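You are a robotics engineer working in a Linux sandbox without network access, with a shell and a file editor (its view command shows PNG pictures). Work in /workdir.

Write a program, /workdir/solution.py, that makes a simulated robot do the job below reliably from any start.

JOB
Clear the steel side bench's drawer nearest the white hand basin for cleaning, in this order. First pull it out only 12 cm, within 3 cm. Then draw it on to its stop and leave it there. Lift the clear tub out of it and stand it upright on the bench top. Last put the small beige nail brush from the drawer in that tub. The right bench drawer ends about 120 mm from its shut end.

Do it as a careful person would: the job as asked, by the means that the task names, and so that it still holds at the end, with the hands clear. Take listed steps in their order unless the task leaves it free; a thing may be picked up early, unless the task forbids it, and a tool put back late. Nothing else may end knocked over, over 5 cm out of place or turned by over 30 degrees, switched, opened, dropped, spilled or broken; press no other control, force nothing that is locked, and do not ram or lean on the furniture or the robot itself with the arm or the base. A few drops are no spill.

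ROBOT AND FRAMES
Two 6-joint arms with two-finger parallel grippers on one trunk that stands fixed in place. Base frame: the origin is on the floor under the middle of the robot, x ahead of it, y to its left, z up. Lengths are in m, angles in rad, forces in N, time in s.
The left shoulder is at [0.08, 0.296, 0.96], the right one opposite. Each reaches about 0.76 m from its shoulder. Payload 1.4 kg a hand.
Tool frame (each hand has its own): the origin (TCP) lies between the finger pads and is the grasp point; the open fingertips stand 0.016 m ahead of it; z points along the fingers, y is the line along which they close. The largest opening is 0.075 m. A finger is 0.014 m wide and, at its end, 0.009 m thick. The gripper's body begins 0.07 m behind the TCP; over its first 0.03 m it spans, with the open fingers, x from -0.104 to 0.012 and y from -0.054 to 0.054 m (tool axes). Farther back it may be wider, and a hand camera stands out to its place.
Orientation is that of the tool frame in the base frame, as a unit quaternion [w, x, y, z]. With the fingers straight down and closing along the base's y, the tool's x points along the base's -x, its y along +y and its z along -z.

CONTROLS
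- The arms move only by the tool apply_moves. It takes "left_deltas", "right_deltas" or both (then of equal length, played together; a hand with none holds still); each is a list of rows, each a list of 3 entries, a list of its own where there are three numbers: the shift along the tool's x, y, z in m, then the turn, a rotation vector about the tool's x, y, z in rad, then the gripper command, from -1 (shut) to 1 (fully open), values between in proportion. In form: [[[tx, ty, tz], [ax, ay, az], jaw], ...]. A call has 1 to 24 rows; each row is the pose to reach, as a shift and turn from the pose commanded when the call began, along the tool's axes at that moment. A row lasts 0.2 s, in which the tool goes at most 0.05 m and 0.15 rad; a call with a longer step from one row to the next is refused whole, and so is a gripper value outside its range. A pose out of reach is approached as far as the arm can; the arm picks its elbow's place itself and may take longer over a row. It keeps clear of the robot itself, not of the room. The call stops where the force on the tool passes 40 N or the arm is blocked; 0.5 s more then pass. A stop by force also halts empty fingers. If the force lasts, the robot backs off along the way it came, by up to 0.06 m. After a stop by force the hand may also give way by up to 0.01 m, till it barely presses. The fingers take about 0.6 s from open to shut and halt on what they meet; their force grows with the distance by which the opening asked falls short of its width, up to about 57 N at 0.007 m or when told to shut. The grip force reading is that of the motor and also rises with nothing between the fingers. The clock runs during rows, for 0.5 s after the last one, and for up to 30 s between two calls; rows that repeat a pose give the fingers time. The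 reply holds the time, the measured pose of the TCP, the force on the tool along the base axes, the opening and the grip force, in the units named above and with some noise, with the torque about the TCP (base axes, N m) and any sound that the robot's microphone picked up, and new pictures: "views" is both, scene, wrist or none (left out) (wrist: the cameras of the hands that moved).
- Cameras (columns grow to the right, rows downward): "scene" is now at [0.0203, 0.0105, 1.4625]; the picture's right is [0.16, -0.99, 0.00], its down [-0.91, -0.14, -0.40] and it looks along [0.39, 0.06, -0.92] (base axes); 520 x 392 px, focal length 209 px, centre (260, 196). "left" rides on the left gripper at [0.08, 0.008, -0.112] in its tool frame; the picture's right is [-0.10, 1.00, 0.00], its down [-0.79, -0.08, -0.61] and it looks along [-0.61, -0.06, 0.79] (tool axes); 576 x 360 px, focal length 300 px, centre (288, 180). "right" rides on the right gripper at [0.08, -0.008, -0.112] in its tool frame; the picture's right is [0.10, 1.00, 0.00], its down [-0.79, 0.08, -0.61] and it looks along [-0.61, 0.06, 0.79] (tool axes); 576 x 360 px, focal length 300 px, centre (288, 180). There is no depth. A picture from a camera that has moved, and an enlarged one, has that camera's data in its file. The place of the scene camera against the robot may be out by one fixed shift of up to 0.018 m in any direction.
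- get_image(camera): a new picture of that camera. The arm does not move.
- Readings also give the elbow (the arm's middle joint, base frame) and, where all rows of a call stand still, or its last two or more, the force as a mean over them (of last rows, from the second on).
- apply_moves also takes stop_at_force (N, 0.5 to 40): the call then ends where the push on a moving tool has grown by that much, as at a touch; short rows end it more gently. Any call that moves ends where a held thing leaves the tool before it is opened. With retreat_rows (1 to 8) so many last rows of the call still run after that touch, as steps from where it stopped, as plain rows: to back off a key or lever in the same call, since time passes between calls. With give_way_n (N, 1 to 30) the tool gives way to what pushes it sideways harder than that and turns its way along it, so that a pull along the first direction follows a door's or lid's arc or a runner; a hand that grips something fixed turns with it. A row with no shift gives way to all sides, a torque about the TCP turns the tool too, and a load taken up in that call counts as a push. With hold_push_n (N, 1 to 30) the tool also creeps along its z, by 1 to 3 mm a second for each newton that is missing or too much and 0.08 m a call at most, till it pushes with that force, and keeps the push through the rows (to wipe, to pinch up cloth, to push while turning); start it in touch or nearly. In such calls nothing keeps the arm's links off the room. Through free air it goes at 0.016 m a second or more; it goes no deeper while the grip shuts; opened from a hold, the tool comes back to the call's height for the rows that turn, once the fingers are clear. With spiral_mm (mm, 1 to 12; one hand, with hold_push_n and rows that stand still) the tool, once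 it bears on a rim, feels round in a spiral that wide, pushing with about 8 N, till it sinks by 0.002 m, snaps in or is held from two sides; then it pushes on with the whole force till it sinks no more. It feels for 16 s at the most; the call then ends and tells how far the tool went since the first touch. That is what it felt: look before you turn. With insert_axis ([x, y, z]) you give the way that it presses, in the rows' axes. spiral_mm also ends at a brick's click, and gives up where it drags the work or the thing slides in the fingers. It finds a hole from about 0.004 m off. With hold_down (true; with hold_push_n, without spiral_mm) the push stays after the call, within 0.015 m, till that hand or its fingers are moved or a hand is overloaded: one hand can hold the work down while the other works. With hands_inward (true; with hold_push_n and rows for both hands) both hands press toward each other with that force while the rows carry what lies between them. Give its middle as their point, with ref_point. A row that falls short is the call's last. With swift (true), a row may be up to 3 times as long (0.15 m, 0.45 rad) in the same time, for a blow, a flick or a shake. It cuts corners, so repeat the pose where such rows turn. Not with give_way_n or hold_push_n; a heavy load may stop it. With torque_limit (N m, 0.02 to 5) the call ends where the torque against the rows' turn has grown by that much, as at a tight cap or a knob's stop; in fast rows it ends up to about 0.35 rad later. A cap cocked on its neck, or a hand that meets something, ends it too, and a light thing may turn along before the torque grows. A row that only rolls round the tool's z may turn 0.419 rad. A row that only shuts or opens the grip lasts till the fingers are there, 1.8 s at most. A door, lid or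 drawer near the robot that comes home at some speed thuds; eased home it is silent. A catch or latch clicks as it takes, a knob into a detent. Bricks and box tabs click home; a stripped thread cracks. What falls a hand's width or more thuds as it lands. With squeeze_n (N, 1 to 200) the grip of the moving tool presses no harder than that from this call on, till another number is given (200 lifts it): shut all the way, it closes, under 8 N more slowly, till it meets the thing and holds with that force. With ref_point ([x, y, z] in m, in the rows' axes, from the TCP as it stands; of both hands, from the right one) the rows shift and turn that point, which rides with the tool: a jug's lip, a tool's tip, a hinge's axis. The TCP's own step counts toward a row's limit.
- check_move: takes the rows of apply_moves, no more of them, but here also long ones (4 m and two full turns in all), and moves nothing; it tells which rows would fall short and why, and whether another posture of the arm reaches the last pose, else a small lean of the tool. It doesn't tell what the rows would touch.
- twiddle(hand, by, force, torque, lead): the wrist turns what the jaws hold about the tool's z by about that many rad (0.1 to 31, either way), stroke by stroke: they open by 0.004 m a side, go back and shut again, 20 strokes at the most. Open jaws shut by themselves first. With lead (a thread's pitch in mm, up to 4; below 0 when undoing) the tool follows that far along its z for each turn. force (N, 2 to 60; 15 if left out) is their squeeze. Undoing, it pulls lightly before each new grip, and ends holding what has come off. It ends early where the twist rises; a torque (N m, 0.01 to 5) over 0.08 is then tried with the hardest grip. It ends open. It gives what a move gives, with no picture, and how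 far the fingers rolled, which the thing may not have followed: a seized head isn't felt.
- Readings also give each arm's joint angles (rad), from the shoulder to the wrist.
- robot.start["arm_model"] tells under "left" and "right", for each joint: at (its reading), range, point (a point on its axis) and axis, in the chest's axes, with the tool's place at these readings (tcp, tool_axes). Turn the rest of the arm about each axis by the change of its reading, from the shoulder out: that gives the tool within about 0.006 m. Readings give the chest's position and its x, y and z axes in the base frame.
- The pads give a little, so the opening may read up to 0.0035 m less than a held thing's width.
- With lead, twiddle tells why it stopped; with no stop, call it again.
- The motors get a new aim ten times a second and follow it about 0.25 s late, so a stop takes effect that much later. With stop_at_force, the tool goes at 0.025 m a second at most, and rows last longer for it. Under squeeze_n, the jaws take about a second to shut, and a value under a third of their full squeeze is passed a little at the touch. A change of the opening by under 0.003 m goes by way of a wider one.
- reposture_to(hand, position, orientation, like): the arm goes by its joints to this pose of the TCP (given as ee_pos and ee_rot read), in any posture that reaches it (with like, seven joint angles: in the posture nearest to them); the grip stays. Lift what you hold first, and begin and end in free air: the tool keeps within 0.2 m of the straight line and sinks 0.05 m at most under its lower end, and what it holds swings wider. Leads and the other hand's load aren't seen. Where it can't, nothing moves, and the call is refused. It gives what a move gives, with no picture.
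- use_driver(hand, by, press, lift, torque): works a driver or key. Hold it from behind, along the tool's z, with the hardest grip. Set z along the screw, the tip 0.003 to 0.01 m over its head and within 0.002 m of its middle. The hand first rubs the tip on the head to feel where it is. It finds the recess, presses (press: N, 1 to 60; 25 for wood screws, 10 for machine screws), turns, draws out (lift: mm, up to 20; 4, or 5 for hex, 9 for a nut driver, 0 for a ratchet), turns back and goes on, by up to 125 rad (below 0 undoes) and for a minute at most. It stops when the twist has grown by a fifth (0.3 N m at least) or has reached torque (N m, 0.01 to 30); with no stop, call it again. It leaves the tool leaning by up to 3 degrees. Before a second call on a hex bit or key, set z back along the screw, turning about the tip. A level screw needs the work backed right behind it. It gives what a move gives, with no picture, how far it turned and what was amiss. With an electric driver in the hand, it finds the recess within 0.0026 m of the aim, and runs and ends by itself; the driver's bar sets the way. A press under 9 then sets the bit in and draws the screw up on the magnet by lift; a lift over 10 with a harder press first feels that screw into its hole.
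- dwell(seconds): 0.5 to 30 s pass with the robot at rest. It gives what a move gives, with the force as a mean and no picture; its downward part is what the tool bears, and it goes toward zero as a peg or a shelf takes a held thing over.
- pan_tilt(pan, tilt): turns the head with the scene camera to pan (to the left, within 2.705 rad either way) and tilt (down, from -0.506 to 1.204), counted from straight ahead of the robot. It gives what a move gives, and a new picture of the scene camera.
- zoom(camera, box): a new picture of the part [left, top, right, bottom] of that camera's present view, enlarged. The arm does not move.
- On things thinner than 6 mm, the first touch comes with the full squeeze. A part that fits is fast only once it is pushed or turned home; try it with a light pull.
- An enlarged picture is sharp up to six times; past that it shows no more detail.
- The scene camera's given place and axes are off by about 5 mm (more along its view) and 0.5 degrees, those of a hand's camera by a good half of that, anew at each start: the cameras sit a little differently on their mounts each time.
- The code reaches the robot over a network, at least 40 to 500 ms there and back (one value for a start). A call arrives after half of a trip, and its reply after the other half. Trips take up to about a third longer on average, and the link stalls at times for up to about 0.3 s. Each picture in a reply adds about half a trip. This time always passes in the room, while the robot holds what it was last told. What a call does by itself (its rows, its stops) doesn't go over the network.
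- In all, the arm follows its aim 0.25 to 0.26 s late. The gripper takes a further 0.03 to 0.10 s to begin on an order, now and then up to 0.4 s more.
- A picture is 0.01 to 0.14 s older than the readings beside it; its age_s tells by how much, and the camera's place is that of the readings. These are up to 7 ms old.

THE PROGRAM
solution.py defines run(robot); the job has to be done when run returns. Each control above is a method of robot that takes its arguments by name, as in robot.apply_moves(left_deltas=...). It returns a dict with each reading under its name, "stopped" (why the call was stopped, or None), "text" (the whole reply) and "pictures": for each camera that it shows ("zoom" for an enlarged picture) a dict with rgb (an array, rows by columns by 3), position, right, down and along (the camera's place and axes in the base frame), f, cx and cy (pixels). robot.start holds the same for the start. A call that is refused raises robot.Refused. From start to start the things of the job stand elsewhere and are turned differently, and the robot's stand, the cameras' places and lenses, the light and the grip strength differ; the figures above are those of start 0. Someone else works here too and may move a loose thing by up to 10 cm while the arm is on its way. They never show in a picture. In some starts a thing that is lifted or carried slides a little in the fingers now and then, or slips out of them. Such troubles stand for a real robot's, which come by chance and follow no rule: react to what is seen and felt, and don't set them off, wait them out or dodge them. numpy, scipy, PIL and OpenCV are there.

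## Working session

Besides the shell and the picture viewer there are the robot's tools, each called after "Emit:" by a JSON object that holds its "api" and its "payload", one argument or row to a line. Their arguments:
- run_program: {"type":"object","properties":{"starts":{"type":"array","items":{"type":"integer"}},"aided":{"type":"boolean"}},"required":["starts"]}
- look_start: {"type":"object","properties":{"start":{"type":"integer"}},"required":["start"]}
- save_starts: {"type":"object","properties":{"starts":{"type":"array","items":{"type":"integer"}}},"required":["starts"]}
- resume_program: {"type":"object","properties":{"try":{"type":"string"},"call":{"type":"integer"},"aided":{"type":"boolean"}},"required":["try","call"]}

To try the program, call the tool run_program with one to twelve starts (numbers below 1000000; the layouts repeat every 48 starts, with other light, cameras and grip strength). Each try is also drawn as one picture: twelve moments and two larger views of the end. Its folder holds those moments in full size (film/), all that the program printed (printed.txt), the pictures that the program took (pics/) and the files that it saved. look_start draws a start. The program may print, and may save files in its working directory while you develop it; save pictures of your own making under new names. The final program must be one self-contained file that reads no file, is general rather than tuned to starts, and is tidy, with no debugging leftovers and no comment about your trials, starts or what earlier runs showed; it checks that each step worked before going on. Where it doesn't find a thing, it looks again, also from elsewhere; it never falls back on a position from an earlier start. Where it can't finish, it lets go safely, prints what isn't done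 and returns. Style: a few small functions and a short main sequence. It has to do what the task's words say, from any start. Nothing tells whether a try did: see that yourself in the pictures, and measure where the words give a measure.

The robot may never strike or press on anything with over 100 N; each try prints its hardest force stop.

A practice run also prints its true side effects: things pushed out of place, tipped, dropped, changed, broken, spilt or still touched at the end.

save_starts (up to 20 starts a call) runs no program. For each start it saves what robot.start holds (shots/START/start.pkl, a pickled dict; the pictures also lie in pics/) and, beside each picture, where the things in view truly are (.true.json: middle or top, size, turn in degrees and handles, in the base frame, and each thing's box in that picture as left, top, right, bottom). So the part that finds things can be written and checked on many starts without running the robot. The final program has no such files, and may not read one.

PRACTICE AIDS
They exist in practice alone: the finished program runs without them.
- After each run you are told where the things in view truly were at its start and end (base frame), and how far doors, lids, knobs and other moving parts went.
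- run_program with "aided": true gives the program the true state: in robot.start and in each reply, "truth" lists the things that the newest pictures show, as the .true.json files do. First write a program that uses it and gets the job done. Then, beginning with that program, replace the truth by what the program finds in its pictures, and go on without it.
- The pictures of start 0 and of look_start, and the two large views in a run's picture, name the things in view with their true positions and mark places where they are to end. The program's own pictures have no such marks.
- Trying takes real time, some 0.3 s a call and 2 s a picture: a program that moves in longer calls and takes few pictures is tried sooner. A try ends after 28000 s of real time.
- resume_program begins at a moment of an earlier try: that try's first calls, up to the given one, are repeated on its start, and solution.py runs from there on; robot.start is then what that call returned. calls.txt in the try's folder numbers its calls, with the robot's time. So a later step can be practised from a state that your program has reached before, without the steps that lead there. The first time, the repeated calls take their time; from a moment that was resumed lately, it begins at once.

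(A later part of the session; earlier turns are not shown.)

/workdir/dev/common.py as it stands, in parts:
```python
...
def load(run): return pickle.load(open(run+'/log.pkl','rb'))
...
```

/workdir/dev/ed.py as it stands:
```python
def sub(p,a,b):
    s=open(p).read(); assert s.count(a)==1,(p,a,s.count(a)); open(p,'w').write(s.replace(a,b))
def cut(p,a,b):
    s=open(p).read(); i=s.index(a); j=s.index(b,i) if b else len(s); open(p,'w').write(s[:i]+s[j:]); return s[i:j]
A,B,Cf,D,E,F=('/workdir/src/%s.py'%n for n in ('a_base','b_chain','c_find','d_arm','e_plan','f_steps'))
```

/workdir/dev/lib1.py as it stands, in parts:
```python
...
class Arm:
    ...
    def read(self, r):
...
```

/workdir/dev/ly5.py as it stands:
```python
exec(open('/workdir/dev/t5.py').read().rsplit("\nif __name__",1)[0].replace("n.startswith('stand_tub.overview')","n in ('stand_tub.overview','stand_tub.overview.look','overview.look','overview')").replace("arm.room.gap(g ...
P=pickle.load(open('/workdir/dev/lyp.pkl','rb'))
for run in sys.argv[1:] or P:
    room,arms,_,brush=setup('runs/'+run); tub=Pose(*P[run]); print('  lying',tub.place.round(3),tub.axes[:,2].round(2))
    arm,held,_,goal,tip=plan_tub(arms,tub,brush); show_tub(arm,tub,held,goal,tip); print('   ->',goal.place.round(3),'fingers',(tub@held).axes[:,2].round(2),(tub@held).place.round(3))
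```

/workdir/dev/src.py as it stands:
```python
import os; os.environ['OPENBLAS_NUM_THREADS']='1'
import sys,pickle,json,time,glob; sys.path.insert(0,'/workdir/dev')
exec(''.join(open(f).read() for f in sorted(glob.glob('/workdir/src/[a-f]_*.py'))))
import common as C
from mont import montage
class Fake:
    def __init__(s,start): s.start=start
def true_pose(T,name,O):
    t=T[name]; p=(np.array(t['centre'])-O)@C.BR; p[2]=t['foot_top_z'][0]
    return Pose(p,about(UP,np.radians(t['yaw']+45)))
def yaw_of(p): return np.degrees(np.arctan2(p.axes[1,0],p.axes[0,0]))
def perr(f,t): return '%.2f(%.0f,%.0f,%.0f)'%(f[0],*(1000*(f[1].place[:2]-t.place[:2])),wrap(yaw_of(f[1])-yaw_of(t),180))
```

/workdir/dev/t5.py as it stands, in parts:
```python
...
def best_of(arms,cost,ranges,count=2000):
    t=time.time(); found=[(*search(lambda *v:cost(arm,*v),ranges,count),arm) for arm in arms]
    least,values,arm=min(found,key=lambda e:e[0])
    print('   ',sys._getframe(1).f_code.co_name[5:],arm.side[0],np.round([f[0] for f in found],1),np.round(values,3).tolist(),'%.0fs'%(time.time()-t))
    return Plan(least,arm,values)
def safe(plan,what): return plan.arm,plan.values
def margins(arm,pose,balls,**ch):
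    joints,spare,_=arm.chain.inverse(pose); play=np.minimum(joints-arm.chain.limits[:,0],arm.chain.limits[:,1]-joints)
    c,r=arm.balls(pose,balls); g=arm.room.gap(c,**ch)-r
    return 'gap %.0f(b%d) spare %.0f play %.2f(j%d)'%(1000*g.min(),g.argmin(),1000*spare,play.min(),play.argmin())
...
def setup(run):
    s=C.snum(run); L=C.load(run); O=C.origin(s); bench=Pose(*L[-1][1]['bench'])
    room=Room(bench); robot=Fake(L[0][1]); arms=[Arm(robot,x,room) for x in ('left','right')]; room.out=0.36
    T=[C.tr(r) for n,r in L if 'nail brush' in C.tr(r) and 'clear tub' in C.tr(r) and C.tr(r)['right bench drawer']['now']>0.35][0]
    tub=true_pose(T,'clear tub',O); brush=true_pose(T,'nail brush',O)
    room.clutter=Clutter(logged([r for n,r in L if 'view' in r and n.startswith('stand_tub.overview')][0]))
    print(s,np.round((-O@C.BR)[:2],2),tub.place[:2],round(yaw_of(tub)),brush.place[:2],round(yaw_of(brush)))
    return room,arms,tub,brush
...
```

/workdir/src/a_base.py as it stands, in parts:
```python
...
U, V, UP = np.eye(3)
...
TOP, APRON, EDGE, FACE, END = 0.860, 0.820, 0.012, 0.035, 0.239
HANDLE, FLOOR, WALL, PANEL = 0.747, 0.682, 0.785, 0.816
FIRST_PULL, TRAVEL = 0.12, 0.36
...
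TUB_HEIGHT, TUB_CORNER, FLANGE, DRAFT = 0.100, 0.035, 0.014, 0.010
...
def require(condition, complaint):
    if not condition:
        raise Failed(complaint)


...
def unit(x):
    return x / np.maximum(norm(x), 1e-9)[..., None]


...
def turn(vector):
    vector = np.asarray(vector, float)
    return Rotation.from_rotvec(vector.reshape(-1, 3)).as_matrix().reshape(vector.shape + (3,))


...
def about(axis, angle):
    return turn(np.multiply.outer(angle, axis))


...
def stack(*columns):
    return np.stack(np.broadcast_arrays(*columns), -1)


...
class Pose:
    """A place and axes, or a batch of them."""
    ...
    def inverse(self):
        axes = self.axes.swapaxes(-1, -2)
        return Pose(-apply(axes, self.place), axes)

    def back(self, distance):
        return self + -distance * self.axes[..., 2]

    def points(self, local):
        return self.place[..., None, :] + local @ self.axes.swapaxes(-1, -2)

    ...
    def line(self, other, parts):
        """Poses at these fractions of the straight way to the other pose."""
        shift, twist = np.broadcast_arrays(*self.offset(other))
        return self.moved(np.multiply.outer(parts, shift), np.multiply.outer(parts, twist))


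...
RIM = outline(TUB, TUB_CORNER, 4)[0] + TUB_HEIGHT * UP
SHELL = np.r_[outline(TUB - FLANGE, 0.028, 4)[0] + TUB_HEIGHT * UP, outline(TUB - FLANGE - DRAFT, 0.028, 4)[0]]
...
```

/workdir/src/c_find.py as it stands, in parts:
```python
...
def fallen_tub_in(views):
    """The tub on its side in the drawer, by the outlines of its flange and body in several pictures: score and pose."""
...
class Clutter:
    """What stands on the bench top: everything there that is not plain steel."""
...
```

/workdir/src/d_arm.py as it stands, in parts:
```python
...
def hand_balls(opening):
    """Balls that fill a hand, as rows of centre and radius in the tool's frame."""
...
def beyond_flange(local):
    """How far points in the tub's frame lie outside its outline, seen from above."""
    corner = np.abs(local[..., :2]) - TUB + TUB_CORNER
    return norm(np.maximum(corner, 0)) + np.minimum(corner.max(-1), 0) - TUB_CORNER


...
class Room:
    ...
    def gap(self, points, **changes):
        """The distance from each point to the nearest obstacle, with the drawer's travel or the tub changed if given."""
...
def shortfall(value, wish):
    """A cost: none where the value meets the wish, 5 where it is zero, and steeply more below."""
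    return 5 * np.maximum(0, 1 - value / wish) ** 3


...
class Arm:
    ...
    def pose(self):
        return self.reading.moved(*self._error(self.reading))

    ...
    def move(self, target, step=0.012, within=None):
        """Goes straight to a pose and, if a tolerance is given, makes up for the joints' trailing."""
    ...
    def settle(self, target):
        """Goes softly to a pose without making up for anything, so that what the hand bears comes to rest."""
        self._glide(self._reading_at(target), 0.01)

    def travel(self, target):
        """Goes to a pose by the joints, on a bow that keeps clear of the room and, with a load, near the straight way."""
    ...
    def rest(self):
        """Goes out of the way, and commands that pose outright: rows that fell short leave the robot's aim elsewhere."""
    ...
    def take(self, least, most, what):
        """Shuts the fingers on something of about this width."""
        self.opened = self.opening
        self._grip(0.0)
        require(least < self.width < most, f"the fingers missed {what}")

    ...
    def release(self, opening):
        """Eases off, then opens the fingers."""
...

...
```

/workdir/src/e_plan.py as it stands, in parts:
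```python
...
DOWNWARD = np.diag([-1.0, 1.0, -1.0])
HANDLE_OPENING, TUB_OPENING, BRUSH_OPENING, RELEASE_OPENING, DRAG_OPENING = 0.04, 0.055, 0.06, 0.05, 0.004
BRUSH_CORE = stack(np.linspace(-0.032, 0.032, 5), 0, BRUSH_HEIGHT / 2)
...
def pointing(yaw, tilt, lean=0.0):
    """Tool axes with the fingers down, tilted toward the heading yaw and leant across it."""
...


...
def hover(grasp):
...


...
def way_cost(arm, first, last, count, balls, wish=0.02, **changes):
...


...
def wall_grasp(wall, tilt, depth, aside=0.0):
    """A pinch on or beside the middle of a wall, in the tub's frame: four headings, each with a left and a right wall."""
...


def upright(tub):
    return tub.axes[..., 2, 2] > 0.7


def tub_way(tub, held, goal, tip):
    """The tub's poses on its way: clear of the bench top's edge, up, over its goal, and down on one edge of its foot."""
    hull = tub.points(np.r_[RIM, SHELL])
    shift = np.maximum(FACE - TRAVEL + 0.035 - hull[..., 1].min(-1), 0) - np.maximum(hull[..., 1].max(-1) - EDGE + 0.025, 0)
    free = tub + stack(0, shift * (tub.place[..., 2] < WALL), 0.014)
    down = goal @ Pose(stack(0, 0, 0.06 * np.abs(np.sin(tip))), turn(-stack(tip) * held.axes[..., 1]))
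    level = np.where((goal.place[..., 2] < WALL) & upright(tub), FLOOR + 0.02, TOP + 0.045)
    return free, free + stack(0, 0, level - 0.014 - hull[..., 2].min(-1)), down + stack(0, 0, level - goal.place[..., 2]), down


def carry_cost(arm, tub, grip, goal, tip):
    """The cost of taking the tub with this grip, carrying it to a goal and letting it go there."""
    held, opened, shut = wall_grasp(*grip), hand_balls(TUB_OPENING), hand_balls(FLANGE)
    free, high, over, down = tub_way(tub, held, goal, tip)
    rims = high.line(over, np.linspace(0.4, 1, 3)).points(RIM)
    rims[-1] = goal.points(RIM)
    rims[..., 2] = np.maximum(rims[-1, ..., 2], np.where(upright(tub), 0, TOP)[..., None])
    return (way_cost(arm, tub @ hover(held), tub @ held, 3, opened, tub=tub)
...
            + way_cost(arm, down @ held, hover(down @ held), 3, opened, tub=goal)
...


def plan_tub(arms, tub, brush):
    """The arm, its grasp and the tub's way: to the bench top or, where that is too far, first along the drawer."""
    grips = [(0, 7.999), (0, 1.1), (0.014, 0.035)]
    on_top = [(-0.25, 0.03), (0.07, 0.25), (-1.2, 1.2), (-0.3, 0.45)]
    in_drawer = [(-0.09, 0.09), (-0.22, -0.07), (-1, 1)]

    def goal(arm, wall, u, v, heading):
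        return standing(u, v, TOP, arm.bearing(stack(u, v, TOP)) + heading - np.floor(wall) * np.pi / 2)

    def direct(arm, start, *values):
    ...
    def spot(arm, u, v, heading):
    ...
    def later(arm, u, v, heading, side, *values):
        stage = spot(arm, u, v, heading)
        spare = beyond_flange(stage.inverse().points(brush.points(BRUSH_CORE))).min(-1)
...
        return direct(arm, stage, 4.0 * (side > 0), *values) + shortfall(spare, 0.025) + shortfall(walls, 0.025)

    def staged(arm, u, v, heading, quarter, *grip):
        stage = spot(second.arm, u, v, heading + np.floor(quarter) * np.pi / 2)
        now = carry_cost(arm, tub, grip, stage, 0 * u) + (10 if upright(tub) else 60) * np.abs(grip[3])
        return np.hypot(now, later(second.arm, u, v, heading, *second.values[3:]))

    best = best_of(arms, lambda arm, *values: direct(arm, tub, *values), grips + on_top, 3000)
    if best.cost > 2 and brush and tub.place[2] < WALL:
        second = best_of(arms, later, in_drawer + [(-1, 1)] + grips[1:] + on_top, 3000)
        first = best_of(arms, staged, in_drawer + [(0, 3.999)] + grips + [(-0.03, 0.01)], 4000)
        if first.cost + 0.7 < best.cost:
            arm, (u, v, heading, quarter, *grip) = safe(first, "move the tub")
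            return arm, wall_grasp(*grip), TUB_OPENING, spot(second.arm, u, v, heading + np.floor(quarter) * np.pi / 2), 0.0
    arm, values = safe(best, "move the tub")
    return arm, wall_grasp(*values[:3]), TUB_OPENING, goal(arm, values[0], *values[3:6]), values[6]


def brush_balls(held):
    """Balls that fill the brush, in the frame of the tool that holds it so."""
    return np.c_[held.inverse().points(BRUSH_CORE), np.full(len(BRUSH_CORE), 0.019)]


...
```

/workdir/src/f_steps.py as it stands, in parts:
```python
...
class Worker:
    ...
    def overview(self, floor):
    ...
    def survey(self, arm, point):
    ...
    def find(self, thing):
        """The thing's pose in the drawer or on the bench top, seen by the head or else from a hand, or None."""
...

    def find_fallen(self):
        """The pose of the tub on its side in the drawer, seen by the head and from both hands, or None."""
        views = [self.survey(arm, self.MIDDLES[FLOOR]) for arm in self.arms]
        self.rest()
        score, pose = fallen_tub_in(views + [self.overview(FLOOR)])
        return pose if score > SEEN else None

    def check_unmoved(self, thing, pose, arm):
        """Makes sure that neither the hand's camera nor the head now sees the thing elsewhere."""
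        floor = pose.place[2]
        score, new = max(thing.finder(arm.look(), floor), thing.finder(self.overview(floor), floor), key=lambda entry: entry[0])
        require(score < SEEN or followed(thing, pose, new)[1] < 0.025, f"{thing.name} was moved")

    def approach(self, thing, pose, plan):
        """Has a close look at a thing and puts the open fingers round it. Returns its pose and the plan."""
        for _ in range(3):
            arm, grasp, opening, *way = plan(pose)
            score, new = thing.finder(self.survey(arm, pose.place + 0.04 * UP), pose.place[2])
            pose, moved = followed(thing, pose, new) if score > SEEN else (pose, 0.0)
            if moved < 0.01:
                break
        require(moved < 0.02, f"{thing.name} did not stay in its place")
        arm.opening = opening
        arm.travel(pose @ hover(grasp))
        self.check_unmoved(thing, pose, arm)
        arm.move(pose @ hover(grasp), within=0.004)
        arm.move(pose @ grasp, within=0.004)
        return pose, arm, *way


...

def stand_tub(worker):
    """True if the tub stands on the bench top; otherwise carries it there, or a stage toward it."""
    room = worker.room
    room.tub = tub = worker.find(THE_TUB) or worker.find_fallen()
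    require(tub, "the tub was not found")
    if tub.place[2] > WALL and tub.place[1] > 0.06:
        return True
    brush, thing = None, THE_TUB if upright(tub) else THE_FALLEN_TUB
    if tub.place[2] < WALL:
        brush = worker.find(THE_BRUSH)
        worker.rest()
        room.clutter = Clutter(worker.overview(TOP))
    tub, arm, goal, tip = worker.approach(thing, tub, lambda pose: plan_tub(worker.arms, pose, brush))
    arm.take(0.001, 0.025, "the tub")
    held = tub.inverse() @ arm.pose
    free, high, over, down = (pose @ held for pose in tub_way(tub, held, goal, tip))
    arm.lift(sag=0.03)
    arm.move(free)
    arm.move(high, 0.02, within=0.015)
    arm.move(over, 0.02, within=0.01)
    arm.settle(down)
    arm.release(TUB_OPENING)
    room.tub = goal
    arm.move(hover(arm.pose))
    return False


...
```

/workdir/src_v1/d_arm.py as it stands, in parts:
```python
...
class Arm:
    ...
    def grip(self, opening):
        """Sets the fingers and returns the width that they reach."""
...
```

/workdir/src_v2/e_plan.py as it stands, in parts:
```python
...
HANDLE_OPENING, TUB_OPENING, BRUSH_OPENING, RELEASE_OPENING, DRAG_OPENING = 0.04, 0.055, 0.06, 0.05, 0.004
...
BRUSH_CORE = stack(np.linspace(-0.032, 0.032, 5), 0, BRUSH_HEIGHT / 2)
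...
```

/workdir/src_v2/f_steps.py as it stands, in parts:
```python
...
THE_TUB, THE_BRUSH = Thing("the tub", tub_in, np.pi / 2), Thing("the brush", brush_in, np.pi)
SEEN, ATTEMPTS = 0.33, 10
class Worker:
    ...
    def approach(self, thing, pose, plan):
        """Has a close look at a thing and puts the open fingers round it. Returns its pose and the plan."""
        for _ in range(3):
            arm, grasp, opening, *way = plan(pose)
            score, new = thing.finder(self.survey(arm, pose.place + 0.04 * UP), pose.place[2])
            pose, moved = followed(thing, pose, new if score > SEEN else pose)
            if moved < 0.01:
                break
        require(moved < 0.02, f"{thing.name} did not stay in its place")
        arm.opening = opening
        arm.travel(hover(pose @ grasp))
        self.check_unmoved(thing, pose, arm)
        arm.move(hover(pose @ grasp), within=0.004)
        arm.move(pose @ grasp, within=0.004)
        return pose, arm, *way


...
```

```bash
cd /workdir; sed -i "s/n.startswith('stand_tub.overview')/n.startswith(('stand_tub.overview','overview'))/; s/arm.room.gap(goal.points(RIM))/arm.room.gap(goal.points(RIM),tub=None)/" dev/t5.py; sed -i '1s/.*/exec(open("\/workdir\/dev\/t5.py").read().rsplit("\\nif __name__",1)[0])/' dev/ly5.py; python3 dev/ly5.py
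```

```text
38 [-0.46 -0.45] [ 0.09  -0.173] 178 [-0.091 -0.101] -160
  lying [-0.014 -0.164  0.748] [-0.62 -0.76  0.21]
    tub l [12.1 46.4] [3.549, 1.066, 0.03, -0.091, 0.072, 0.732, -0.048] 9s
    tub r [5.1 3.9] [0.06, -0.108, -1.0, 0.831, 0.714, 0.027, -0.122, 0.071, -0.415, 0.353] 9s
    tub l [11.4 26.2] [0.029, -0.162, -0.855, 1.26, 3.901, 1.055, 0.031, 0.001] 20s
       pick gap -0(b28) spare 168 play 0.27(j3) | high gap 75(b35) spare 154 play 0.67(j5) | down gap 3(b32) spare 89 play 0.93(j4) | up gap 31(b1) spare 85 play 0.88(j4) | rim 13
   -> [-0.091  0.072  0.86 ] fingers [ 0.98 -0.19 -0.09] [-0.025 -0.221  0.842]
38 [-0.46 -0.45] [ 0.09  -0.173] 178 [-0.091 -0.101] -160
  lying [ 0.081 -0.246  0.74 ] [-0.06  0.98  0.21]
    tub l [  66.2 1053.8] [4.074, 1.1, 0.035, -0.176, 0.139, 0.105, -0.107] 7s
    tub r [5.  3.8] [0.064, -0.162, -0.974, 0.158, 0.821, 0.019, -0.121, 0.073, -0.384, 0.289] 8s
    tub l [  51.1 1049.6] [0.046, -0.126, 0.385, 3.1, 4.317, 1.1, 0.035, -0.023] 19s
       pick gap -7(b28) spare 16 play 0.53(j1) | high gap 74(b39) spare 12 play 0.64(j2) | down gap -7(b28) spare 53 play 0.80(j1) | up gap 12(b33) spare 111 play 1.11(j3) | rim 42
   -> [ 0.046 -0.126  0.682] fingers [ 0.92 -0.39 -0.09] [ 0.092 -0.198  0.826]
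1 [-0.46 -0.5 ] [ 0.023 -0.136] -82 [-0.134 -0.081] 1
  lying [ 0.042 -0.278  0.743] [0.41 0.89 0.21]
    tub l [ 714.9 4211.7] [6.575, 1.1, 0.035, -0.217, 0.116, 0.006, -0.107] 7s
    tub l [4.8 5.8] [0.012, -0.07, -0.335, 1.0, 0.931, 0.014, -0.125, 0.072, 0.454, 0.15] 8s
    tub l [ 472.4 4208.1] [0.033, -0.169, -0.914, 2.301, 6.822, 1.1, 0.021, -0.03] 18s
       pick gap 6(b19) spare -37 play 0.21(j2) | high gap 74(b39) spare -48 play 0.21(j2) | down gap 6(b19) spare 68 play 0.66(j4) | up gap 9(b33) spare 87 play 0.60(j4) | rim 41
   -> [ 0.033 -0.169  0.682] fingers [ 0.61 -0.79 -0.05] [ 0.057 -0.217  0.831]
9 [-0.46 -0.45] [ 0.031 -0.089] 169 [-0.132 -0.206] 120
  lying [ 0.089 -0.143  0.749] [-0.92  0.34  0.21]
    tub l [0.3 1.5] [5.485, 0.684, 0.032, -0.106, 0.114, -0.15, 0.138] 7s
       pick gap 17(b32) spare 91 play 0.56(j5) | high gap 94(b35) spare 69 play 0.56(j5) | down gap 21(b28) spare 48 play 1.08(j2) | up gap 51(b33) spare 45 play 0.86(j3) | rim 44
   -> [-0.106  0.114  0.86 ] fingers [ 0.93  0.33 -0.19] [ 0.046 -0.116  0.842]
14 [-0.41 -0.45] [ 0.042 -0.197] -100 [-0.127 -0.218] -99
  lying [ 0.06  -0.039  0.748] [-0.05 -0.98  0.21]
    tub l [0.2 1.8] [3.827, 0.692, 0.032, -0.086, 0.129, 0.744, -0.004] 7s
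       pick gap 16(b32) spare 41 play 0.66(j4) | high gap 67(b39) spare 21 play 0.66(j4) | down gap 17(b32) spare 50 play 0.80(j3) | up gap 40(b1) spare 25 play 0.44(j3) | rim 53
   -> [-0.086  0.129  0.86 ] fingers [ 0.68  0.72 -0.16] [ 0.065 -0.089  0.841]
17 [-0.46 -0.45] [ 0.069 -0.081] -176 [-0.126 -0.117] -125
  lying [-0.019 -0.27   0.762] [0.6  0.77 0.21]
    tub r [1693.9 1400.8] [3.411, 1.1, 0.035, -0.07, 0.104, 0.204, 0.299] 7s
    tub l [1.3 1.7] [0.016, -0.187, 0.533, -0.97, 0.852, 0.02, -0.084, 0.137, 0.861, 0.092] 8s
    tub l [1170.7 1376.2] [-0.006, -0.191, 0.965, 1.376, 2.407, 1.1, 0.035, -0.03] 19s
       pick gap -7(b28) spare -59 play 0.21(j2) | high gap 71(b37) spare -85 play 0.16(j3) | down gap -7(b28) spare 24 play 0.68(j1) | up gap 9(b33) spare 59 play 0.75(j4) | rim 20
   -> [-0.006 -0.191  0.682] fingers [ 0.34 -0.68 -0.65] [-0.005 -0.184  0.716]
33 [-0.46 -0.45] [ 0.02  -0.215] -91 [-0.127 -0.214] -116
  lying [ 0.042 -0.116  0.748] [ 0.29 -0.93  0.21]
    tub r [83.   4.5] [3.815, 0.609, 0.028, -0.102, 0.083, 0.433, 0.45] 7s
    tub l [1.4 1.7] [0.023, -0.188, -0.521, 0.676, 0.916, 0.015, -0.092, 0.165, 0.01, 0.13] 7s
    tub r [17.9  2.3] [0.023, -0.184, -0.548, 2.536, 3.819, 0.425, 0.029, -0.001] 14s
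       pick gap 13(b34) spare 203 play 0.38(j3) | high gap 127(b39) spare 171 play 0.70(j5) | down gap 23(b0) spare 94 play 1.16(j1) | up gap 71(b1) spare 96 play 0.93(j3) | rim 29
   -> [ 0.023 -0.184  0.682] fingers [ 0.13  0.97 -0.2 ] [ 0.057 -0.167  0.842]
```

```bash
cd /workdir; python3 - <<'E'
exec(open('/workdir/dev/ed.py').read())
cut(E,'def upright(','def plan_tub')
sub(E,'def plan_tub','''def tub_way(tub, held, goal, tip):
    """The tub's poses on its way: clear of the bench top's edge, up, over its goal, and down on one edge of its foot."""
    reach = tub.points(RIM)[..., 1]
    shift = np.maximum(FACE - TRAVEL + 0.035 - reach.min(-1), 0) - np.maximum(reach.max(-1) - EDGE + 0.025, 0)
    free = tub + stack(0, shift * (tub.place[..., 2] < WALL), 0.014)
    down = goal @ Pose(stack(0, 0, 0.06 * np.abs(np.sin(tip))), turn(-stack(tip) * held.axes[..., 1]))
    lift = np.where(goal.place[..., 2] < WALL, 0.02, 0.045)
    return free, free + stack(0, 0, goal.place[..., 2] + lift - free.place[..., 2]), down + stack(0, 0, lift), down


def carry_cost(arm, tub, grip, goal, tip):
    """The cost of taking the tub with this grip, carrying it to a goal and letting it go there."""
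    held, opened, shut = wall_grasp(*grip), hand_balls(TUB_OPENING), hand_balls(FLANGE)
    free, high, over, down = tub_way(tub, held, goal, tip)
    rims = high.line(over, np.linspace(0.4, 1, 3)).points(RIM)
    rims[-1], rims[..., 2] = goal.points(RIM), goal.place[..., 2:] + TUB_HEIGHT
    return (way_cost(arm, hover(tub @ held), tub @ held, 3, opened, tub=tub)
            + np.maximum(arm.cost(free @ held, shut, tub=None), way_cost(arm, high @ held, over @ held, 4, shut, tub=None))
            + way_cost(arm, down @ held, hover(down @ held), 3, opened, tub=goal)
            + shortfall(arm.room.gap(rims, tub=None).min((0, -1)), 0.045) + 40 * (0.035 - grip[2]) + 5 * tip ** 2)


def crowding(room, tub, brush):
    """The cost of standing the tub so near the drawer's walls and the brush."""
    spare = beyond_flange(tub.inverse().points(brush.points(BRUSH_CORE))).min(-1) if brush else 1.0
    return shortfall(spare, 0.025) + shortfall(room.gap(tub.points(RIM), tub=None).min(-1), 0.025)


def plan_tub''')
sub(E,'''        spare = beyond_flange(stage.inverse().points(brush.points(BRUSH_CORE))).min(-1)
        walls = arm.room.gap(stage.points(RIM), tub=None).min(-1)
        return direct(arm, stage, 4.0 * (side > 0), *values) + shortfall(spare, 0.025) + shortfall(walls, 0.025)
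''','''        return direct(arm, stage, 4.0 * (side > 0), *values) + crowding(arm.room, stage, brush)
''')
sub(E,"(10 if upright(tub) else 60) * np.abs(grip[3])","10 * np.abs(grip[3])")
sub(E,"if best.cost > 2 and brush and tub.place[2] < WALL:","if best.cost > 2 and tub.place[2] < WALL:")
sub(E,'def brush_balls','''def plan_righting(arms, tub, brush):
    """The arm, its pinch on the top of the fallen tub's flange, and a pose from which the tub sinks onto its foot."""
    upward = unit(tub.axes[2] * [1, 1, 0])
    ridge, heel = np.cross(UP, upward), -upward * (SHELL[len(RIM):] @ upward).max()
    top = Pose(TUB_HEIGHT * UP + upward * ((RIM @ upward).max() + 0.008), stack(ridge, UP, upward))

    def grasp(side, tilt):
        return top @ Pose(stack(0 * tilt, 0, 0), pointing(np.pi * (side > 0), tilt))

    def tipped(u, v, yaw, angle):
        axes = about(UP, yaw) @ tub.axes @ about(ridge, angle)
        return Pose(stack(u, v, FLOOR) - axes @ heel, axes)

    def cost(arm, side, tilt, *spot):
        held, down, balls = grasp(side, tilt), tipped(*spot, 0.7), hand_balls(FLANGE_OPENING)
        way = (tub + 0.045 * UP).line(down + 0.045 * UP, np.linspace(0.3, 1, 4)).points(np.r_[RIM, SHELL[len(RIM):]][::2])
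        return (sum(way_cost(arm, pose @ held, hover(pose @ held), 3, balls, tub=None) for pose in (tub, down))
                + shortfall(arm.room.gap(way, tub=None).min((0, -1)), 0.025) + crowding(arm.room, tipped(*spot, 1.36), brush)
                + 5 * tilt ** 2 + 0.3 * spot[2] ** 2)

    arm, values = safe(best_of(arms, cost, [(-1, 1), (-0.6, 0.6), (-0.15, 0.15), (-0.28, -0.02), (-1.5, 1.5)]), "right the tub")
    return arm, grasp(*values[:2]), FLANGE_OPENING, tipped(*values[2:], 0.7)


def brush_balls''')
sub(E,"HANDLE_OPENING, TUB_OPENING, BRUSH_OPENING, RELEASE_OPENING, DRAG_OPENING = 0.04, 0.055, 0.06, 0.05, 0.004","HANDLE_OPENING, TUB_OPENING, FLANGE_OPENING, BRUSH_OPENING, RELEASE_OPENING, DRAG_OPENING = 0.04, 0.055, 0.04, 0.06, 0.05, 0.004")
sub(F,'''        arm.travel(pose @ hover(grasp))
        self.check_unmoved(thing, pose, arm)
        arm.move(pose @ hover(grasp), within=0.004)
''','''        arm.travel(hover(pose @ grasp))
        self.check_unmoved(thing, pose, arm)
        arm.move(hover(pose @ grasp), within=0.004)
''')
cut(F,'def stand_tub','    arm.take(0.001')
sub(F,'    arm.take(0.001','''def right_tub(worker):
    """Takes the tub that lies on its side in the drawer by its flange, and tips it back onto its foot."""
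    views = [worker.survey(arm, worker.MIDDLES[FLOOR]) for arm in worker.arms]
    brush = worker.find(THE_BRUSH)
    score, tub = fallen_tub_in(views + [worker.overview(FLOOR)])
    require(score > SEEN, "the tub was not found")
    worker.room.tub = tub
    tub, arm, down = worker.approach(THE_FALLEN_TUB, tub, lambda pose: plan_righting(worker.arms, pose, brush))
    arm.move(arm.pose.back(-0.018))
    arm.take(0.001, 0.012, "the tub's flange")
    held = tub.inverse() @ arm.pose
    arm.lift(sag=0.03)
    arm.move(tub @ held + 0.045 * UP)
    arm.move(down @ held + 0.045 * UP, within=0.01)
    arm.settle(down @ held)
    arm.release(0.075)
    arm.move(hover(arm.pose))


def stand_tub(worker):
    """True if the tub stands on the bench top; otherwise carries it there, or a stage toward it."""
    room = worker.room
    room.tub = tub = worker.find(THE_TUB)
    if tub is None:
        return right_tub(worker)
    if tub.place[2] > WALL and tub.place[1] > 0.06:
        return True
    brush = None
    if tub.place[2] < WALL:
        brush = worker.find(THE_BRUSH)
        worker.rest()
        room.clutter = Clutter(worker.overview(TOP))
    tub, arm, goal, tip = worker.approach(THE_TUB, tub, lambda pose: plan_tub(worker.arms, pose, brush))
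    arm.take(0.001''')
cut(F,'    def find_fallen','    def check_unmoved')
E
cat > dev/ly5.py <<'E'
exec(open("/workdir/dev/t5.py").read().rsplit("\nif __name__",1)[0])
P=pickle.load(open('/workdir/dev/lyp.pkl','rb'))
for run in sys.argv[1:] or P:
    room,arms,_,brush=setup('runs/'+run); tub=Pose(*P[run]); print('  lying',tub.place.round(3),tub.axes[:,2].round(2))
    arm,held,o,down=plan_righting(arms,tub,brush); b=hand_balls(o)
    print('   pick',(tub@held).place.round(3),(tub@held).axes[:,2].round(2),margins(arm,tub@held,b),'\n   down',(down@held).place.round(3),(down@held).axes[:,2].round(2),margins(arm,down@held,b),'tilt %.0f'%np.degrees(np.arccos(down.axes[2,2])),'low %.3f'%down.points(SHELL)[:,2].min(),np.linalg.det(held.axes).round(2))
E
python3 dev/ly5.py
```

```text
38 [-0.46 -0.45] [ 0.09  -0.173] 178 [-0.091 -0.101] -160
  lying [-0.014 -0.164  0.748] [-0.62 -0.76  0.21]
    righting r [26.3 18.1] [-0.174, 0.6, -0.026, -0.149, -1.131] 4s
   pick [-0.063 -0.224  0.863] [-0.55  0.22 -0.81] gap 72(b33) spare 72 play 0.38(j3) 
   down [ 0.038 -0.165  0.86 ] [-0.5   0.71 -0.51] gap 49(b33) spare 47 play 0.53(j4) tilt 38 low 0.682 1.0
38 [-0.46 -0.45] [ 0.09  -0.173] 178 [-0.091 -0.101] -160
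  lying [ 0.081 -0.246  0.74 ] [-0.06  0.98  0.21]
    righting r [280.1   0.3] [-0.466, 0.247, 0.04, -0.119, 0.004] 3s
   pick [ 0.076 -0.167  0.848] [ 0.23  0.22 -0.95] gap 103(b0) spare 44 play 0.67(j3) 
   down [ 0.044 -0.173  0.851] [ 0.19  0.78 -0.59] gap 70(b20) spare 193 play 0.94(j5) tilt 38 low 0.682 1.0
1 [-0.46 -0.5 ] [ 0.023 -0.136] -82 [-0.134 -0.081] 1
  lying [ 0.042 -0.278  0.743] [0.41 0.89 0.21]
    righting r [210.1   4.9] [0.343, -0.154, 0.007, -0.11, 0.007] 4s
   pick [ 0.075 -0.207  0.854] [ 0.23  0.12 -0.97] gap 82(b1) spare 30 play 0.51(j3) 
   down [-0.017 -0.162  0.853] [ 0.46  0.65 -0.61] gap 76(b23) spare 159 play 0.67(j5) tilt 38 low 0.682 1.0
9 [-0.46 -0.45] [ 0.031 -0.089] 169 [-0.132 -0.206] 120
  lying [ 0.089 -0.143  0.749] [-0.92  0.34  0.21]
    righting r [1080.3    1.1] [-1.0, 0.465, -0.027, -0.169, -0.002] 4s
   pick [ 0.016 -0.116  0.865] [-0.02  0.49 -0.87] gap 100(b9) spare 38 play 0.76(j3) 
   down [ 0.036 -0.193  0.861] [-0.5   0.67 -0.55] gap 62(b33) spare 58 play 0.56(j4) tilt 38 low 0.682 1.0
14 [-0.41 -0.45] [ 0.042 -0.197] -100 [-0.127 -0.218] -99
  lying [ 0.06  -0.039  0.748] [-0.05 -0.98  0.21]
    righting l [ 56.4 290.2] [0.849, 0.6, -0.013, -0.193, 0.079] 4s
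   pick [ 0.056 -0.116  0.863] [ 0.55 -0.2  -0.81] gap 74(b39) spare -27 play 0.21(j2) 
   down [-0.015 -0.127  0.86 ] [ 0.58 -0.64 -0.51] gap 37(b23) spare 34 play 0.60(j4) tilt 38 low 0.682 1.0
17 [-0.46 -0.45] [ 0.069 -0.081] -176 [-0.126 -0.117] -125
  lying [-0.019 -0.27   0.762] [0.6  0.77 0.21]
    righting r [46.6  0. ] [-0.957, 0.001, 0.03, -0.13, -0.003] 4s
   pick [ 0.026 -0.211  0.893] [ 0.13  0.16 -0.98] gap 98(b0) spare 94 play 0.41(j5) 
   down [-0.023 -0.197  0.874] [ 0.49  0.62 -0.61] gap 56(b16) spare 268 play 0.32(j5) tilt 38 low 0.682 1.0
33 [-0.46 -0.45] [ 0.02  -0.215] -91 [-0.127 -0.214] -116
  lying [ 0.042 -0.116  0.748] [ 0.29 -0.93  0.21]
    righting r [164.5   2. ] [0.158, 0.6, 0.043, -0.156, 0.737] 4s
   pick [ 0.065 -0.19   0.864] [ 0.59  0.   -0.81] gap 103(b0) spare 48 play 0.65(j3) 
   down [-0.014 -0.122  0.86 ] [ 0.85  0.16 -0.51] gap 48(b17) spare 41 play 0.55(j4) tilt 38 low 0.682 1.0
```

```bash
cd /workdir; ls; ls dev src; wc -l src/*.py; cat dev/build.sh
```

```text
__pycache__
dev
pics
runs
shots
solution.py
src
src_v1
src_v2
start0
view
dev:
ba.pkl
ba.py
ba2.py
ba3.py
ba4.py
ba5.py
build.sh
common.py
d.sh
debug.py
drop.py
e1.py
e2.py
e3.py
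e4.py
e5.py
ed.py
ev.py
g.py
g2.py
held.py
lags.py
lib0.py
lib1.py
lm.py
ly.pkl
ly.py
ly2.py
ly3.py
ly4.py
ly5.py
lyp.pkl
mont.py
reach.py
regs.py
s.sh
src.py
summ.py
t1.py
t10.py
t11.py
t12.py
t13.py
t14.py
t2.py
t3.py
t4.py
t5.py
t6.py
t7.py
t8.py
t9.py
tips.py
tr.py
views.pkl
vp.py
wv.py

src:
a_base.py
b_chain.py
c_find.py
d_arm.py
e_plan.py
f_steps.py
  355 src/a_base.py
   55 src/b_chain.py
  130 src/c_find.py
  270 src/d_arm.py
  227 src/e_plan.py
  225 src/f_steps.py
 1262 total
#!/bin/bash
cd /workdir
if [ "$1" = final ]; then cat src/[a-f]_*.py > solution.py; else cat src/[a-f]_*.py dev/debug.py > solution.py; fi
python3 -m py_compile solution.py && wc -l solution.py
```

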